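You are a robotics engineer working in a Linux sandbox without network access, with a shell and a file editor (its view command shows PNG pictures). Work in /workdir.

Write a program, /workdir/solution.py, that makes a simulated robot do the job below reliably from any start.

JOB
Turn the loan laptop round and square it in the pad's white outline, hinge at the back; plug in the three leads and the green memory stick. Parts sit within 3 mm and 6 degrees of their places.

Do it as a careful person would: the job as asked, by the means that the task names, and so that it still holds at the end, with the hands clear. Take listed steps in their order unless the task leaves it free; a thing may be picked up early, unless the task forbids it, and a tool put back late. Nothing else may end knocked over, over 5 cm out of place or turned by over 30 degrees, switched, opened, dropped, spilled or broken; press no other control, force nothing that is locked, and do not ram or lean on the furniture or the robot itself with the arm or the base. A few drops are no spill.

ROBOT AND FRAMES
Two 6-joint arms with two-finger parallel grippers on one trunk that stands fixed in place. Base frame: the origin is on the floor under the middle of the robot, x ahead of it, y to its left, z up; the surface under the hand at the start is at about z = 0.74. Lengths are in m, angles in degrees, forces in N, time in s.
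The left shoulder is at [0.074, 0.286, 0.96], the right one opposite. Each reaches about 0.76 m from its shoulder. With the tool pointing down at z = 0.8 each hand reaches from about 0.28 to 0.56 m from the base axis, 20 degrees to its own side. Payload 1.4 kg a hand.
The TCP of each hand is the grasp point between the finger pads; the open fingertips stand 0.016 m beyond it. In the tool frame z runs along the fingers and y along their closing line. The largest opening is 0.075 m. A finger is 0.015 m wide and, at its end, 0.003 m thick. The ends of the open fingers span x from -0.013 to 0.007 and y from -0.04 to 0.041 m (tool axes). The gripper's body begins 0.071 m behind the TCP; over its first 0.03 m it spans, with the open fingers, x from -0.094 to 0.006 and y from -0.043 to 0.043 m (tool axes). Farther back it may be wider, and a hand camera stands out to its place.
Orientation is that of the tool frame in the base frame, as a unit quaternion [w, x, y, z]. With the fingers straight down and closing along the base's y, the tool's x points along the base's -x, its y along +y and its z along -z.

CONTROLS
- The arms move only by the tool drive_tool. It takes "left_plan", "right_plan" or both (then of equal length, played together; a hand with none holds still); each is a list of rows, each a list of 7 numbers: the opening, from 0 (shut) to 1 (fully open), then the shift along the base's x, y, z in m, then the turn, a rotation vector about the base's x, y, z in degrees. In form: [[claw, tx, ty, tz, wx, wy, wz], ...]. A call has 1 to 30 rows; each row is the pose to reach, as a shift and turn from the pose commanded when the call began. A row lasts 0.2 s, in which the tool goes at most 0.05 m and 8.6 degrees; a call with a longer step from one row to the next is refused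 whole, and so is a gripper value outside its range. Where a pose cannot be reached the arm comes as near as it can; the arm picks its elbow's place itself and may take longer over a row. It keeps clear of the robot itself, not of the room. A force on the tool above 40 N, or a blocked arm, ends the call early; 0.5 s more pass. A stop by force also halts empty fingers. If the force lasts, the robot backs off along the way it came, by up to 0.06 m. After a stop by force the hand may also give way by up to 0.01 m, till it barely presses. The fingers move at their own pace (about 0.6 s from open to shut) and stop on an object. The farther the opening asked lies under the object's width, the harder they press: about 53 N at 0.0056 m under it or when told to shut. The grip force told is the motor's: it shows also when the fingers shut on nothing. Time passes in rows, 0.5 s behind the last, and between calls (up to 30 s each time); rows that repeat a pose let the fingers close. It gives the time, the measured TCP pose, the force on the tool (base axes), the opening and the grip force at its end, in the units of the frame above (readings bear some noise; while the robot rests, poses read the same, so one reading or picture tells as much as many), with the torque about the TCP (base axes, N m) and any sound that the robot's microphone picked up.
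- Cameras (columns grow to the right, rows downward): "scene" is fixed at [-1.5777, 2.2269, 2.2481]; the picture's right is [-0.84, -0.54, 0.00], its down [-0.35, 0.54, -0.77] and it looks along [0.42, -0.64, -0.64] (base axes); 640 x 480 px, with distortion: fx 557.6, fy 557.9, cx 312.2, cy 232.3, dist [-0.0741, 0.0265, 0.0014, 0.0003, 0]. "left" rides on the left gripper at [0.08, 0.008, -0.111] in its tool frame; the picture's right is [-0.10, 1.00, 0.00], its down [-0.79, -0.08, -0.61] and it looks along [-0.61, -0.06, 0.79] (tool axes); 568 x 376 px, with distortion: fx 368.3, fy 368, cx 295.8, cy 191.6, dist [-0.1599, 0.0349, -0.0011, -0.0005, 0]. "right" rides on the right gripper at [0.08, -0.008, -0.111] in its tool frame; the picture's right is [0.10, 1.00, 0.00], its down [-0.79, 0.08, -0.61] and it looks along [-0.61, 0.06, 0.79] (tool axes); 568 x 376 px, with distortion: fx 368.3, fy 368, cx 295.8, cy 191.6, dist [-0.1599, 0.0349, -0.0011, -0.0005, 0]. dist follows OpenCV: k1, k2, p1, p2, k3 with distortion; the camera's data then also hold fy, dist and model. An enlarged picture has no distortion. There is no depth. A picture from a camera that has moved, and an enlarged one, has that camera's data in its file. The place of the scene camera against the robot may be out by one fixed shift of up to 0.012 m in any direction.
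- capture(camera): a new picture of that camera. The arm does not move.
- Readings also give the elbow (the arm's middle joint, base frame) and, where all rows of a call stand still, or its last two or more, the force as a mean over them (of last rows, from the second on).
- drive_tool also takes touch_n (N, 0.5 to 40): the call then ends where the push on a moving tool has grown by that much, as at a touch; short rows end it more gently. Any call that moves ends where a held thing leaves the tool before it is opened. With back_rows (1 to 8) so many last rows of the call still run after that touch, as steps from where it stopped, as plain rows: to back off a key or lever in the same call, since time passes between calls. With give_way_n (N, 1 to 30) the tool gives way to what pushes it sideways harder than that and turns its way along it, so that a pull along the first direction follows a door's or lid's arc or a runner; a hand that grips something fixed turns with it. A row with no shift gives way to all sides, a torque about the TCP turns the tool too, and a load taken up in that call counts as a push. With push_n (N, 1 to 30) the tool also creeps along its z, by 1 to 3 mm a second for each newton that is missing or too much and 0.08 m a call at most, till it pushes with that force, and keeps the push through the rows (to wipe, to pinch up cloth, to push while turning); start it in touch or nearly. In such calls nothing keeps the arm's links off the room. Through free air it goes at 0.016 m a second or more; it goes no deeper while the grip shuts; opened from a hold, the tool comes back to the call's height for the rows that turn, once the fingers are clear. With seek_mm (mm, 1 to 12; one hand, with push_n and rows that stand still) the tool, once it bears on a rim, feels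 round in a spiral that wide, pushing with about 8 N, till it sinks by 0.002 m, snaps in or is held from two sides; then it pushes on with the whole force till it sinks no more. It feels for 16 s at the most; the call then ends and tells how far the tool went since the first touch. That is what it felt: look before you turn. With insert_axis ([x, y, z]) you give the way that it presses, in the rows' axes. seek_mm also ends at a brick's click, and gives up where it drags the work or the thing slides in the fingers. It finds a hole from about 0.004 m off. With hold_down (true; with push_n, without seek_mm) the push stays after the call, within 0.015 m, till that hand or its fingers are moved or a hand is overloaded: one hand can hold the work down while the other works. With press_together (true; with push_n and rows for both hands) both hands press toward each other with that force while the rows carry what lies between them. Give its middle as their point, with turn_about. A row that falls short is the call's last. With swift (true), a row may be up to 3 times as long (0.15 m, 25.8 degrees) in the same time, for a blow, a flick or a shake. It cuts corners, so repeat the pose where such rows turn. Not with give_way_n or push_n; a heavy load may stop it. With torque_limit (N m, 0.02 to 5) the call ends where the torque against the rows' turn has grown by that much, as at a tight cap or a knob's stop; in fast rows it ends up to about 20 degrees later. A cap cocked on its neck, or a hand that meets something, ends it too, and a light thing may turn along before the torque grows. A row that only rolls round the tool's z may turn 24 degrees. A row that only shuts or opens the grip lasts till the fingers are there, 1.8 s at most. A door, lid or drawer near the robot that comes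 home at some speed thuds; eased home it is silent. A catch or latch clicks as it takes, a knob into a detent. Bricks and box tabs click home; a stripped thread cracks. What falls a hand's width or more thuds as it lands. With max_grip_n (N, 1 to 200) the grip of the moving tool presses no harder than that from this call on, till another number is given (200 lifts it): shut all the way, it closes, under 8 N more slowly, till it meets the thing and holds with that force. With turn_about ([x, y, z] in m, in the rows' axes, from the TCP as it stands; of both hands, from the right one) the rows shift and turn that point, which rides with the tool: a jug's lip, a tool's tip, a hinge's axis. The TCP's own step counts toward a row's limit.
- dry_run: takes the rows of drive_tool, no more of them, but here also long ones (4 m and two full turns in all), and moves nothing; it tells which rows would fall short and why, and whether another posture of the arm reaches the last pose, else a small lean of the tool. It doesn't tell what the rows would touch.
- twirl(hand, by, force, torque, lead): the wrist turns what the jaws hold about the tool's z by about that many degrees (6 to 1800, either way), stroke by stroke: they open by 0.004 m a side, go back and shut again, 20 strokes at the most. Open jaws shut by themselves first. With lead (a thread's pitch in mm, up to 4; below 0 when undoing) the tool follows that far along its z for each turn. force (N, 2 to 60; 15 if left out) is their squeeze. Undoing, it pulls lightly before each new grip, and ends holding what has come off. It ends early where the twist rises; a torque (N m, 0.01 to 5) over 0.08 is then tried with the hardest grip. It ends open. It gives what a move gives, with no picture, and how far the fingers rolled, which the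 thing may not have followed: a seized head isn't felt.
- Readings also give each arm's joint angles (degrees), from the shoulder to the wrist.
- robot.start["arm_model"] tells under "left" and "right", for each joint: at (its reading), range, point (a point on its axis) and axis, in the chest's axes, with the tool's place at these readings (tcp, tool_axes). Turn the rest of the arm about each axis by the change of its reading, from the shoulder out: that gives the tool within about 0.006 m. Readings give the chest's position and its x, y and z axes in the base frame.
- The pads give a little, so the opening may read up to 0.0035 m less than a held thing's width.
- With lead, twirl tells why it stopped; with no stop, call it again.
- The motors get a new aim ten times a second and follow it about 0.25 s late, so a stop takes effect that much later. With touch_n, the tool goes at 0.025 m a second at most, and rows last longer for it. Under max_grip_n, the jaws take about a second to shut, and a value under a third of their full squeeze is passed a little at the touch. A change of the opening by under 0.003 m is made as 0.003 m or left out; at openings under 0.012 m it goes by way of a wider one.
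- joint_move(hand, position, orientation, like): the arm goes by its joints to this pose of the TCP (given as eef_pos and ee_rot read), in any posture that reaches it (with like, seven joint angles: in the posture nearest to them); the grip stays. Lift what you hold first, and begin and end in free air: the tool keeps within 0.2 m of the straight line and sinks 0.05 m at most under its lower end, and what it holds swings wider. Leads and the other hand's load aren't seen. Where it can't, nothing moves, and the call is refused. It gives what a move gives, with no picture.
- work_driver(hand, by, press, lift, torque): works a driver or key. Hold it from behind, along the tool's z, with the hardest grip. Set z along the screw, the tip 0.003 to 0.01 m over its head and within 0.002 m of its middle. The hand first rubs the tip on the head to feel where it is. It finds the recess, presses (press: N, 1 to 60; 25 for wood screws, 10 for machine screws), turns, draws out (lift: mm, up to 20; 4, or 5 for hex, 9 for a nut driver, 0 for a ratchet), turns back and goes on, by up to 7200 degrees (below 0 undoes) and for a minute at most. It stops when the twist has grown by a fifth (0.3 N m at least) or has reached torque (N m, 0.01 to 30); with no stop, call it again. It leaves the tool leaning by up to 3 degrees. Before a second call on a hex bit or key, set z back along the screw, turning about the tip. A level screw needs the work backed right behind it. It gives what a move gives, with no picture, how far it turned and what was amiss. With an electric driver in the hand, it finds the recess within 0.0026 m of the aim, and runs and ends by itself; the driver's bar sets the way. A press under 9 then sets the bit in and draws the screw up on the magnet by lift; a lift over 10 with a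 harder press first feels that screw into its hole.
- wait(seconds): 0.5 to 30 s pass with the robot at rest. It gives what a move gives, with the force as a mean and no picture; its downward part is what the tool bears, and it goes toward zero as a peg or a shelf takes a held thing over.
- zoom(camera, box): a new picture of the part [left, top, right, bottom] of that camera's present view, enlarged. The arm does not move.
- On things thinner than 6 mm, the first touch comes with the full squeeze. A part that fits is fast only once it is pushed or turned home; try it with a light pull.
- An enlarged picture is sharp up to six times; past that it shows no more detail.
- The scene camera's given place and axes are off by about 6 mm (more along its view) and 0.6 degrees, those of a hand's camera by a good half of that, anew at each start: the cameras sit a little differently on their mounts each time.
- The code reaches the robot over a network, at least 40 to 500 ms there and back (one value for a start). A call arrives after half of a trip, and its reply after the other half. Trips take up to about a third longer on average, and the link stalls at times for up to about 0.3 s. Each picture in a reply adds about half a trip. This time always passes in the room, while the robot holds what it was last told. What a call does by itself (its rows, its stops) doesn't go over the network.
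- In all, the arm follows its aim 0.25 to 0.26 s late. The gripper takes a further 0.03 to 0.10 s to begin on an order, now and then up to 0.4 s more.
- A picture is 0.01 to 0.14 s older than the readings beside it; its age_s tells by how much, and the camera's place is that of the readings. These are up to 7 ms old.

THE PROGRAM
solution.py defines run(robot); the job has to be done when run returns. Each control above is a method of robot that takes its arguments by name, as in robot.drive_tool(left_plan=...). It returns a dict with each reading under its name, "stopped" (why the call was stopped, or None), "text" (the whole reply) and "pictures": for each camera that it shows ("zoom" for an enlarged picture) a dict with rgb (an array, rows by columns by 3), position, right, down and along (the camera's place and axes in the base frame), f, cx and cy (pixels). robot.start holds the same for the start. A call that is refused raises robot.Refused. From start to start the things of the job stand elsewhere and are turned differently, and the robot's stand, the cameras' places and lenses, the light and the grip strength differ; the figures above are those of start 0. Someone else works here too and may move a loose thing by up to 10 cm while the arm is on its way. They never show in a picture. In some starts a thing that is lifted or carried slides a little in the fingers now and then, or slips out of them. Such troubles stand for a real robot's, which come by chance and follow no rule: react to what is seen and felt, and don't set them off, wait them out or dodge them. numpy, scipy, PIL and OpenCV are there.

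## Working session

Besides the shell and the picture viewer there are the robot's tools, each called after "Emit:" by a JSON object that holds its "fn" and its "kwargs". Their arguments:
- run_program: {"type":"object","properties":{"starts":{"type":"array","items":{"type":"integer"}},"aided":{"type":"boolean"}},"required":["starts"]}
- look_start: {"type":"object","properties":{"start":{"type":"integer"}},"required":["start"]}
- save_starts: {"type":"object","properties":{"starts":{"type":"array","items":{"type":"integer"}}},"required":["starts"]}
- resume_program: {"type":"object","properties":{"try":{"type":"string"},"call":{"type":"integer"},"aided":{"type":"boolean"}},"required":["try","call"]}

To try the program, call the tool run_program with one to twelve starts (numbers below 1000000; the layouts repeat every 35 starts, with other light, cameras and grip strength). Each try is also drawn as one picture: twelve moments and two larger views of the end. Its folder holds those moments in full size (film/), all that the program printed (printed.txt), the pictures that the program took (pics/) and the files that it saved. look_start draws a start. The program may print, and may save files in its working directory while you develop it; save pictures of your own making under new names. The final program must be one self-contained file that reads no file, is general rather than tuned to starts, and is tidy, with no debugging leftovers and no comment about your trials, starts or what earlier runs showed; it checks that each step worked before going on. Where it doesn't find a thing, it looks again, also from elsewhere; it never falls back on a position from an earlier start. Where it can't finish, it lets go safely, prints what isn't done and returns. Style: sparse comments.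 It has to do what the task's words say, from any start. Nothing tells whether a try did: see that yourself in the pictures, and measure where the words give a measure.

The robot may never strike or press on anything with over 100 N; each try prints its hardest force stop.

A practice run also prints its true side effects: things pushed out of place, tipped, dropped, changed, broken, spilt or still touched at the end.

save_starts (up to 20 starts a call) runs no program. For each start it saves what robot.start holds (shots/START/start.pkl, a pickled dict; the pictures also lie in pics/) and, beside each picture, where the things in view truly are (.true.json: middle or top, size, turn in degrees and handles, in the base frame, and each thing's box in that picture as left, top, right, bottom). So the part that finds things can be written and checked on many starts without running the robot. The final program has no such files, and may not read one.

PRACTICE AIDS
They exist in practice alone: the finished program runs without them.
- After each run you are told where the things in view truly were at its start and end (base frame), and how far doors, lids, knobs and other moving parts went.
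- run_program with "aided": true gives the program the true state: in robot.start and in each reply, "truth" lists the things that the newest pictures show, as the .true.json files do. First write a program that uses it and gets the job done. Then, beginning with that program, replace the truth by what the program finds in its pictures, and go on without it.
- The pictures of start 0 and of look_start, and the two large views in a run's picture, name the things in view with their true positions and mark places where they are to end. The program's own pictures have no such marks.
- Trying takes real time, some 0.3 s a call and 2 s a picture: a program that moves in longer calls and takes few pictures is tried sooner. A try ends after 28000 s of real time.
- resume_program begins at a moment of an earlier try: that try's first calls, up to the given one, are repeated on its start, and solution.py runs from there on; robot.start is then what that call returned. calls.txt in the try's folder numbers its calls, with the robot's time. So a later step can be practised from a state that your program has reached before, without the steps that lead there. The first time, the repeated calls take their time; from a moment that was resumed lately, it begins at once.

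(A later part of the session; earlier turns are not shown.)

```bash
cd /workdir && cat src/f_plug.py && cat src/z_main.py && cat /tmp/hook.py && cat mk build
```

```text
def yaw_of(R):
    return np.arctan2(-R[0, 1], R[1, 1])


class Grip:
    """A way to take a part: by its sides, or by its ends if it only has to be shifted."""

    def __init__(self, part, tilt, roll=0, by_ends=False):
        self.part, self.tilt, self.roll, self.by_ends = part, tilt * DEG, roll * DEG, by_ends
        self.width = 2 * part.half[1] + part.nose if by_ends else 2 * part.half[0]
        self.opening = self.width + (0.02 if by_ends else 0.022)
        self.drawback = (8 + 0.05 * abs(tilt + 25) if by_ends else 0.15 * abs(tilt - 30) + 0.7 * abs(roll)) * DEG

    @classmethod
    def choices(cls, part):
        yield from (cls(part, tilt, roll) for tilt in (14, 22, 30, 38) for roll in range(-28, 29, 7))
        if not part.corded:
            yield from (cls(part, tilt, by_ends=True) for tilt in (-45, -35, -25, -10, 10, 30))

    def at(self, pose):
        """Where the fingertips go, and the tool's axes, for a part that lies at this pose."""
        part, yaw, sin = self.part, yaw_of(pose[1]), np.sin(self.tilt)
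        if self.by_ends:
            spot = [0.005 * sin - 0.004 * np.cos(self.tilt), part.nose / 2, 0.006 * max(-sin, 0)]
        else:
            spot = [0, part.half[1] - 0.02 - 0.003 * (not part.corded), self.width / 2 * abs(np.sin(self.roll))]
        heading = yaw if self.by_ends else yaw + np.pi / 2
        return pose[0] + rz(yaw) @ spot - part.half[2] * EZ, facing(heading, self.tilt, self.roll)

    def at_port(self, world, arm):
        """The turn about its own axis (only a round plug may have one) at which the part goes in, and how easily."""
        rated = []
        for twist in np.arange(0, 21 if self.part.round else 1, 4) * DEG:
            R = about(EY, -twist) @ facing(np.pi / 2, self.tilt)
            margin = world.joints(arm, self.part.port - [0, 0.02, 0.005] - R @ FINGERTIP, R)[1]
            rated.append((min(margin, 32 * DEG) - twist, twist))
        return max(rated)[::-1]


class Fetcher:
    """Finds the parts and handles them with the right hand."""

    HOVER = 0.035
    DESK = np.array([[x, y, 0] for x in np.arange(-0.27, 0.28, 0.02) for y in np.arange(-0.47, -0.18, 0.02)])

    def __init__(self, eyes):
        self.eyes, self.body, self.world, self.arm = eyes, eyes.body, eyes.world, eyes.body.right
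        self.source = self.grip = None

    def fetch(self, part):
        """Search the desk beside the ports, the likeliest place first, and take the part."""
        odds = (1 + (norm(self.DESK - part.whereabouts, axis=1) / 0.07) ** 2) ** -2
        for _ in range(8):
            view, shown = self.eyes.look_over(self.DESK, odds)
            odds = odds * (1 - 0.85 * shown)
            for pose in part.find(view, self.DESK.mean(0), 0.26)[:3]:
                loose = norm(pose[0] - part.seat(self.world.laptop)[0]) > 0.008
                if loose and norm(self.DESK - pose[0], axis=1).min() < 0.025 and self.pick(part, pose):
                    return
        raise Trouble(f'the {part.name} could not be found and picked up')

    def pick(self, part, pose):
        """Take the part from about this pose, shifting it first if it lies awkwardly; tells whether the hand has it."""
        for _ in range(4):
            pose = self.hover(part, pose)
            if pose is None:
                break
            part.whereabouts = pose[0]
            if self.take(part, pose):
                if not self.grip.by_ends:
                    self.gauge(part)
                    return True
                pose = self.lay(part, part.handy_pose())
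        return False

    def lift(self, R):
        """The way up from a part that keeps it midway between the fingers."""
        return self.HOVER * unit(EZ - R[2, 1] * R[:, 1])

    def choose_grip(self, part, pose):
        """The handiest grip that the arm can reach, or None."""
        world, arm, rated = self.world, self.arm, []
        for grip in Grip.choices(part):
            spot, R = grip.at(pose)
            path, margins = zip(*(world.joints(arm, spot + shift - R @ FINGERTIP, R)
                                  for shift in (self.lift(R), [-0.01, 0, -0.008])))
            later = 32 * DEG if grip.by_ends else grip.at_port(world, arm)[1]
            if min(margins) > 3 * DEG:
                rated.append((min(*margins, 25 * DEG) + 0.6 * later - grip.drawback, grip, path))
        rated.sort(key=lambda item: -item[0])
        return next((grip for _, grip, path in rated if self.body.can_go(arm, *path)), None)

    def look_down(self, pose):
        """Bring the open hand over a part at this pose, and look."""
        spot, R = self.grip.at(pose)
        self.arm.claw = self.grip.opening / OPENING
        self.eyes.travel(self.arm, self.world.reach(self.arm, spot + self.lift(R), R), floor=0.045)
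        return self.eyes.look(self.arm)

    def hover(self, part, pose):
        """Follow the part with the open hand; gives its pose as seen from over it, or None."""
        for _ in range(4):
            self.grip = self.choose_grip(part, pose)
            if self.grip is None:
                break
            view = self.look_down(pose)
            found = part.find(view, pose[0], 0.12, pose)
            if not found:
                break
            before, pose = pose, min(found, key=lambda other: norm(other[0] - pose[0]))
            if norm(pose[0] - before[0]) < 0.012 and norm(rvec(pose[1] @ before[1].T)) < 10 * DEG:
                return part.fit(self.eyes.close_up(view, pose[0], 0.04), pose, part.LYING, (0.002, 0.001, 0.0006))[0]
        return None

    def creep(self, q, force=np.zeros(3)):
        """One short move toward q, with the lead that friction and this force need."""
        arm, way = self.arm, q - self.arm.q
        self.body.play({arm: arm.ramp(q + arm.lead(q, way) + arm.load(force, q))}, hold=2)
        if not force.any():
            arm.learn(q, way)

    def take(self, part, pose):
        """Go down to the desk and shut the fingers; tells whether they have the part between them."""
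        body, world, arm = self.body, self.world, self.arm
        spot, R = self.grip.at(pose)
        arm.extra[:] = 0
        body.go(arm, world.reach(arm, spot + 0.018 * EZ, R))
        for height in (0.01, 0.003):
            self.creep(world.reach(arm, spot + (height + 0.011 * abs(np.sin(self.grip.roll))) * EZ, R))
        self.creep(world.reach(arm, spot, R), -2.5 * EZ)
        if self.grip.roll:
            body.grip(arm, self.grip.width + 0.007)
            self.creep(world.reach(arm, spot, R), -3.5 * EZ)
        body.grip(arm, 0)
        if abs(arm.gap - self.grip.width + 0.0008) > (0.0035 if self.grip.by_ends else 0.0015):
            self.let_go(part)
            return False
        p, R = compose(inverse(world.tool(arm)), pose)
        self.source, part.grasp = pose, (p * [1, self.grip.by_ends, 1], R)
        return True

    def gauge(self, part):
        """Work out how the part sits in the fingers, while they and it still touch the desk."""
        world, arm, desk = self.world, self.arm, 0 if on_pad(self.source[0]) else TABLE
        view, cant = self.look(part), abs(world.tool(arm)[1][2, 1])
        world.update(lambda: world.tip(arm)[2] - desk - cant * (arm.gap / 2 + 0.003), 0.0007 + 0.002 * cant)
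        world.place_camera(view)
        p, R = world.tool(arm)
        across = R[:, 1] * np.sign(part.grasp[1][1, 0])
        ahead = unit(np.cross(EZ, across))
        axes = np.column_stack([across, ahead, np.cross(across, ahead)])
        height = desk + part.fillet + np.abs(axes[2]) @ (part.half - part.fillet)
        part.grasp = compose(inverse((p, R)), (np.r_[self.held(part)[0][:2], height], axes))
        sigma = np.array([0.0001, 0.0025, 0.0004 + 0.002 * cant, 0.5 * DEG, 0.1 * DEG, 0.1 * DEG])
        self.source = self.fit_held(part, view, sigma, 0.0025)[0]
        part.grasp = compose(inverse(world.tool(arm)), self.source)

    def follow_slide(self, part, view):
        """Gauge the part anew if the picture shows that it has sunk in the fingers."""
        sigma, tip = np.array([0.0001, 0.002, 0.003, 4 * DEG, 0.1 * DEG, 0.1 * DEG]), (part.half[1] + part.nose) * EY
        pose, share = self.fit_held(part, view, sigma, 0.005, 0.0025)
        p, R = compose(inverse(self.held(part)), pose)
        if share > 0.75 and (p + R @ tip)[2] < -0.0013:
            part.grasp = compose(part.grasp, (p, R))

    def held(self, part):
        return compose(self.world.tool(self.arm), part.grasp)

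    def holding(self, part, pose):
        """Joint angles that bring the held part to this pose."""
        p, R = compose(pose, inverse(part.grasp))
        return self.world.reach(self.arm, p + R @ FINGERTIP, R)

    def look(self, part):
        part.pose = self.held(part)
        return self.eyes.look(self.arm)

    def fit_held(self, part, view, sigma, *reaches):
        """The pose of the part in the fingers as an enlarged picture shows it, and the share of its outline found."""
        zoom = self.eyes.close_up(view, self.held(part)[0], 0.028)
        return part.fit(zoom, self.held(part), sigma, (*reaches, 0.001, 0.0006), True)

    def carry(self, part, *poses):
        """Lift the held part just clear of the others and take it through these poses."""
        p, R = self.held(part)
        self.body.go(self.arm, *(self.holding(part, pose) for pose in ((np.r_[p[:2], 0.03], R), *poses)))
        self.check_hold(part)

    def check_hold(self, part):
        if self.arm.gap < self.grip.width - 0.004:
            part.whereabouts = self.held(part)[0]
            raise Trouble(f'the {part.name} slipped out of the fingers')

    def lay(self, part, pose):
        """Put the held part down at this pose, and give that back."""
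        self.carry(part, (pose[0] + 0.022 * EZ, pose[1]), (pose[0] + 0.008 * EZ, pose[1]))
        self.creep(self.holding(part, pose), -1.5 * EZ)
        self.let_go(part)
        return pose

    def let_go(self, part):
        body, world, arm = self.body, self.world, self.arm
        body.play({arm: [arm.q]}, hold=1)
        body.grip(arm, self.grip.opening)
        part.pose = part.grasp = None
        p, R = world.tool(arm)
        body.go(arm, *(world.joints(arm, p + rise * EZ, R)[0] for rise in (0.02, 0.04)))


class Plugger:
    """Pushes the parts into their ports with the right hand while the left one backs the laptop."""

    FORCES = (4, 6, 9, 12, 15, 18, 21, 24, 27)
    FLEX, PARTLY_IN = 0.0003, 0.0035

    def __init__(self, pusher):
        self.pusher, self.eyes, self.body, self.world = pusher, pusher.eyes, pusher.body, pusher.world
        self.fetcher, self.arm, self.helper = Fetcher(self.eyes), self.body.right, self.body.left
        self.braced = None

    def plug(self, part):
        self.brace(part)
        if part.snapped and self.retake(part):
            self.press_on(part, self.FORCES)
        else:
            self.fetcher.fetch(part)
            part.snapped, part.twist = False, self.fetcher.grip.at_port(self.world, self.arm)[0]
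            self.fetcher.carry(part, self.before_port(part, [0, -0.035, 0.02]))
            self.insert(part)
            part.snapped = True
        if part.round:
            self.level(part)
        self.fetcher.let_go(part)
        self.unbrace()
        part.home = True
        if not self.seen_home(part, self.eyes.look(self.arm)):
            self.inspect([part])

    def retake(self, part):
        """Take hold of a part that still sticks in its port; tells whether the hand has it."""
        fetcher = self.fetcher
        fetcher.grip = Grip(part, 38, -Grip(part, 38).at_port(self.world, self.arm)[0] / DEG)
        view = fetcher.look_down(part.seat(self.world.laptop))
        pose = None if part in view.ports else self.in_port(part, view)
        taken = pose is not None and fetcher.take(part, pose)
        fetcher.source = part.handy_pose()
        return taken

    def check_laptop(self):
        if not self.pusher.squared(0.004):
            raise Trouble('the laptop has moved')

    def brace(self, part):
        """Set the left fingers against the laptop's far side, in line with the port."""
        body, world, arm = self.body, self.world, self.helper

        def fingers(gap, rise):
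            edge = from_laptop(world.laptop, np.array([part.port[0], HALF[1], 0.007]))
            R = about(EX, 12 * DEG) @ self.pusher.hand_at(arm, edge)
            return world.reach(arm, edge + ((FINGER @ R.T @ -EY).max() + gap) * EY + rise * EZ, R)

        if world.tool(self.arm)[0][1] > -OUTLINE[1]:
            self.eyes.rest(self.arm)
        arm.claw = 0.0
        self.eyes.travel(arm, fingers(0.014, 0.045), floor=0.05)
        body.anchor(arm, fingers(0.014, 0.045))
        self.eyes.look(arm)
        self.check_laptop()
        self.braced = arm.q.copy()
        body.go(arm, fingers(0.013, 0.022), fingers(0.012, 0))
        if world.tip(arm)[2] > LID - 0.008:
            raise Trouble('the left fingers found no room behind the laptop')
        touch = fingers(0, 0)
        body.play({arm: arm.ramp(touch + arm.lead(touch, touch - arm.q) + arm.load(-2 * EY), 4)}, hold=2)
        self.braced = arm.q.copy()

    def unbrace(self):
        if self.braced is not None:
            p, R = self.world.tool(self.helper)
            self.braced = None
            self.body.go(self.helper, *(self.world.joints(self.helper, p + way, R)[0]
                                        for way in ([0, 0.012, 0], [0, 0.015, 0.05])), hold=0)

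    def before_port(self, part, offset):
        """The part's pose when its nose's tip is at this offset from the port."""
        p, R = part.seat(self.world.laptop)
        return p + rz(self.world.laptop[2]) @ (offset - part.nose * EY), R

    def nose(self, part):
        """The offset of the held part's nose from its port."""
        p, R = self.fetcher.held(part)
        return to_laptop(self.world.laptop, p + R[:, 1] * (part.half[1] + part.nose)) - part.port

    def slope(self, part):
        """How steeply the camera looks down on the port. The part's place is least sure along that line."""
        way = to_laptop(self.world.laptop, self.eyes.last[self.arm].p) - part.port
        return way[2] / way[1]

    def presenting(self, part, aside, depth):
        """Joint angles with the nose at this depth on the line of sight that passes the port so far aside."""
        offset = [aside[0], depth, aside[1] + self.slope(part) * min(depth, 0.002)]
        return self.fetcher.holding(part, self.before_port(part, offset))

    def bearing(self, part):
        """How far aside of the port the nose's line of sight passes."""
        x, y, z = self.nose(part)
        return np.array([x, z - self.slope(part) * min(y, 0.002)])

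    def insert(self, part):
        """Feel for the port, each time at the likeliest place that is left, until the part snaps in."""
        grid = np.stack(np.meshgrid(*[np.linspace(-0.005, 0.005, 41)] * 2), -1)
        odds = (1 + (norm(grid, axis=-1) / 0.0012) ** 2) ** -2
        for attempt in range(6):
            aside = grid.reshape(-1, 2)[cv2.GaussianBlur(odds, (0, 0), 3).argmax()]
            self.line_up(part, aside)
            tried = self.press(part, aside, thorough=attempt % 3 == 2)
            for _ in range(2):
                if not self.body.snapped and self.nose(part)[1] > self.PARTLY_IN:
                    self.press(part, self.bearing(part), thorough=True)
            if self.body.snapped:
                return
            odds *= 1 - 0.85 * np.exp(-0.5 * (norm(grid - tried, axis=-1) / 0.001) ** 2)
            self.draw_back(part)
        raise Trouble(f'the {part.name} would not go in')

    def draw_back(self, part):
        offset = self.nose(part) * [1, 0, 1] - 0.015 * EY
        self.body.go(self.arm, self.fetcher.holding(part, self.before_port(part, offset)))

    def line_up(self, part, aside):
        """Look at the port, then bring the nose up to it."""
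        fetcher = self.fetcher
        self.arm.extra *= 0.5
        self.body.go(self.arm, fetcher.holding(part, self.before_port(part, [0, -0.028, 0.003])))
        fetcher.check_hold(part)
        fetcher.follow_slide(part, fetcher.look(part))
        self.check_laptop()
        for depth in (-0.022, -0.017, -0.013, -0.01, -0.007):
            fetcher.creep(self.presenting(part, aside, depth))
        fetcher.look(part)
        self.body.snapped = False
        for step in range(12):
            depth, astray = self.nose(part)[1], norm(self.bearing(part) - aside) > 0.0012 and step < 5
            if depth > 0.0005:
                break
            fetcher.creep(self.presenting(part, aside, depth + (0.0007 if astray and depth > -0.006 else 0.0025)))

    def press(self, part, aside, thorough):
        """Push harder and harder until the part snaps in or proves to bear on the rim; gives where it first bore."""
        ahead = lambda: self.presenting(part, aside, self.nose(part)[1] + 0.001)
        for _ in range(5):
            q, way = ahead(), ahead() - self.arm.q
            self.squeeze(q, part, 2)
            if norm(self.bearing(part) - aside) < 0.001 or self.nose(part)[1] > self.PARTLY_IN:
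                break
            self.arm.learn(q, way)
        tried, start = self.bearing(part), self.nose(part)[1]
        for force in self.FORCES:
            self.squeeze(ahead(), part, force)
            depth = self.nose(part)[1] - self.FLEX * force
            stuck = force >= 12 and depth < min(start + 0.0005, 0.0045) and not thorough
            astray = norm(self.bearing(part) - aside) > 0.0045 and depth < start + 0.002
            if self.body.snapped or stuck or astray:
                break
        # the snap may come just before the part is home
        self.press_on(part, (force + 3, min(force + 6, 30)) if self.body.snapped else ())
        return tried

    def press_on(self, part, forces):
        """Push straight on with each of these forces, then ease off."""
        for force in forces:
            self.squeeze(self.arm.q, part, force)
        self.squeeze(self.arm.q, part, 0, rows=5)
        self.world.expect_laptop(self.world.laptop, 0.001)

    def squeeze(self, q, part, force, rows=3):
        """Push the part toward q with this force, and the laptop back with nearly as much."""
        arm, helper, inward = self.arm, self.helper, rz(self.world.laptop[2])[:, 1]
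        counter = max(force - 2.0, 1.5) * (-inward - 0.4 * EZ)
        pushing = q + arm.lead(q, q - arm.q) + arm.load(force * inward, q, part.grasp[0])
        backing = self.braced + helper.load(counter, self.braced, FINGERTIP - 0.017 * EZ)
        self.body.play({arm: arm.ramp(pushing, rows), helper: helper.ramp(backing, rows)}, hold=2)

    def level(self, part):
        """Roll a round plug that had to go in turned back upright, as far as the arm reaches."""
        body, world, arm = self.body, self.world, self.arm
        twist = lambda: -np.arcsin(world.tool(arm)[1][2, 1])
        middle, (p, R) = self.fetcher.held(part)[0], world.tool(arm)
        turns = (about(EY, angle) for angle in np.arange(0, twist(), 0.5 * DEG))
        path = (world.joints(arm, middle + turn @ (p - middle), turn @ R) for turn in turns)
        aims = [q + arm.lead(q, q - arm.q) for q, margin in path if margin > -3 * DEG]
        while len(aims) > 4 and not body.can_go(arm, aims[-1]):
            aims.pop()
        if len(aims) > 4:
            body.play({arm: aims}, hold=2)
        part.twist = twist()

    def in_port(self, part, view):
        """The part's pose if this picture shows it in its port, home or not."""
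        seat = part.seat(self.world.laptop)
        if not view.inside(view.free, view.project(seat[0])):
            return None
        sigma = np.array([0.002, 0.004, 0.0005, DEG, DEG, 3 * DEG])
        pose, share = part.fit(self.eyes.close_up(view, seat[0], 0.035), seat, sigma, (0.004, 0.002, 0.001, 0.0006))
        return pose if share > 0.35 else None

    def seen_home(self, part, view):
        pose, (p, R) = self.in_port(part, view), part.seat(self.world.laptop)
        return pose is not None and norm(pose[0] - p) < 0.003 and abs(yaw_of(pose[1]) - yaw_of(R)) < 5 * DEG

    def inspect(self, parts):
        """Look from above whether these parts are home; one that is twice seen not to be has to go in again."""
        doubts = {part: 0 for part in parts}
        for _ in range(5):
            if doubts:
                seats = np.array([part.seat(self.world.laptop)[0] for part in doubts])
                view, shown = self.eyes.look_over(seats, np.ones(len(seats)))
                for part, clear in zip(list(doubts), shown):
                    doubts[part] += clear
                    if self.seen_home(part, view):
                        del doubts[part]
                    elif doubts[part] > 1:
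                        part.home, part.whereabouts = False, part.port
                        raise Trouble(f'the {part.name} is not home in its port')

    def free_hands(self):
        """Put down what the hand holds, and take the fingers from the laptop."""
        fetcher = self.fetcher
        try:
            for part in self.world.parts:
                if part.grasp and self.arm.gap > 0.005:
                    if self.nose(part)[1] > -0.012:
                        self.draw_back(part)
                    fetcher.lay(part, fetcher.source)
        finally:
            for part in self.world.parts:
                if part.grasp:
                    fetcher.let_go(part)
            self.unbrace()


class Job:
    """The steps in their order; after any trouble it frees the hands, looks again and goes on with what is left."""

    ROUNDS, TRIES = 20, 5

    def __init__(self, robot):
        self.body = Body(robot)
        self.world = World(self.body)
        self.eyes = Eyes(self.body, self.world)
        self.pusher = Pusher(self.eyes)
        self.plugger = Plugger(self.pusher)
        self.begun, self.tries = False, {part: 0 for part in self.world.parts}

    def attempt(self, step):
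        try:
            step()
            return True
        except (Trouble, self.body.robot.Refused, ValueError, IndexError, cv2.error) as trouble:
            print('Trouble:', trouble)
            return False

    def square(self, within):
        """Look where the laptop is, and square it if it stands farther off than this."""
        self.eyes.survey(self.body.right, max(0.001, 0.05 * misfit(self.world.laptop)))
        if not self.pusher.squared(within):
            self.pusher.square()

    def work(self):
        if not self.begun:
            self.eyes.begin()
            self.begun = True
        if self.world.found:
            self.square(0.002)
        else:
            self.eyes.locate()
            self.pusher.square()
        for part in self.world.parts:
            if not part.home and self.tries[part] < self.TRIES:
                self.tries[part] += 1
                self.plugger.plug(part)
        self.square(0.0016)
        self.eyes.rest(self.body.left)
        self.plugger.inspect([part for part in self.world.parts if part.home])

    def run(self):
        for _ in range(self.ROUNDS):
            if self.attempt(self.work):
                break
            self.attempt(self.plugger.free_hands)
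        for arm in self.body.arms:
            self.attempt(lambda: self.eyes.rest(arm))
        if not (self.world.found and self.pusher.squared(0.003)):
            print('Not done: the laptop is not square in the outline.')
        for part in self.world.parts:
            if not part.home:
                print(f'Not done: the {part.name} is not plugged in.')


def run(robot):
    Job(robot).run()

_insert = Plugger.insert
FORCED = set()
def insert(self, part):
    if part in FORCED: return _insert(self, part)
    FORCED.add(part)
    self.line_up(part, np.zeros(2))
    self.FORCES = (4, 5)
    self.press(part, np.zeros(2), thorough=False)
    del self.FORCES
Plugger.insert = insert
#!/bin/bash
cd /workdir; ./build src/z_main.py tools/dbg.py tools/full.py "$@"
#!/bin/bash
cd /workdir; cat src/[a-x]_*.py "$@" > solution.py; python3 -m py_compile solution.py
```

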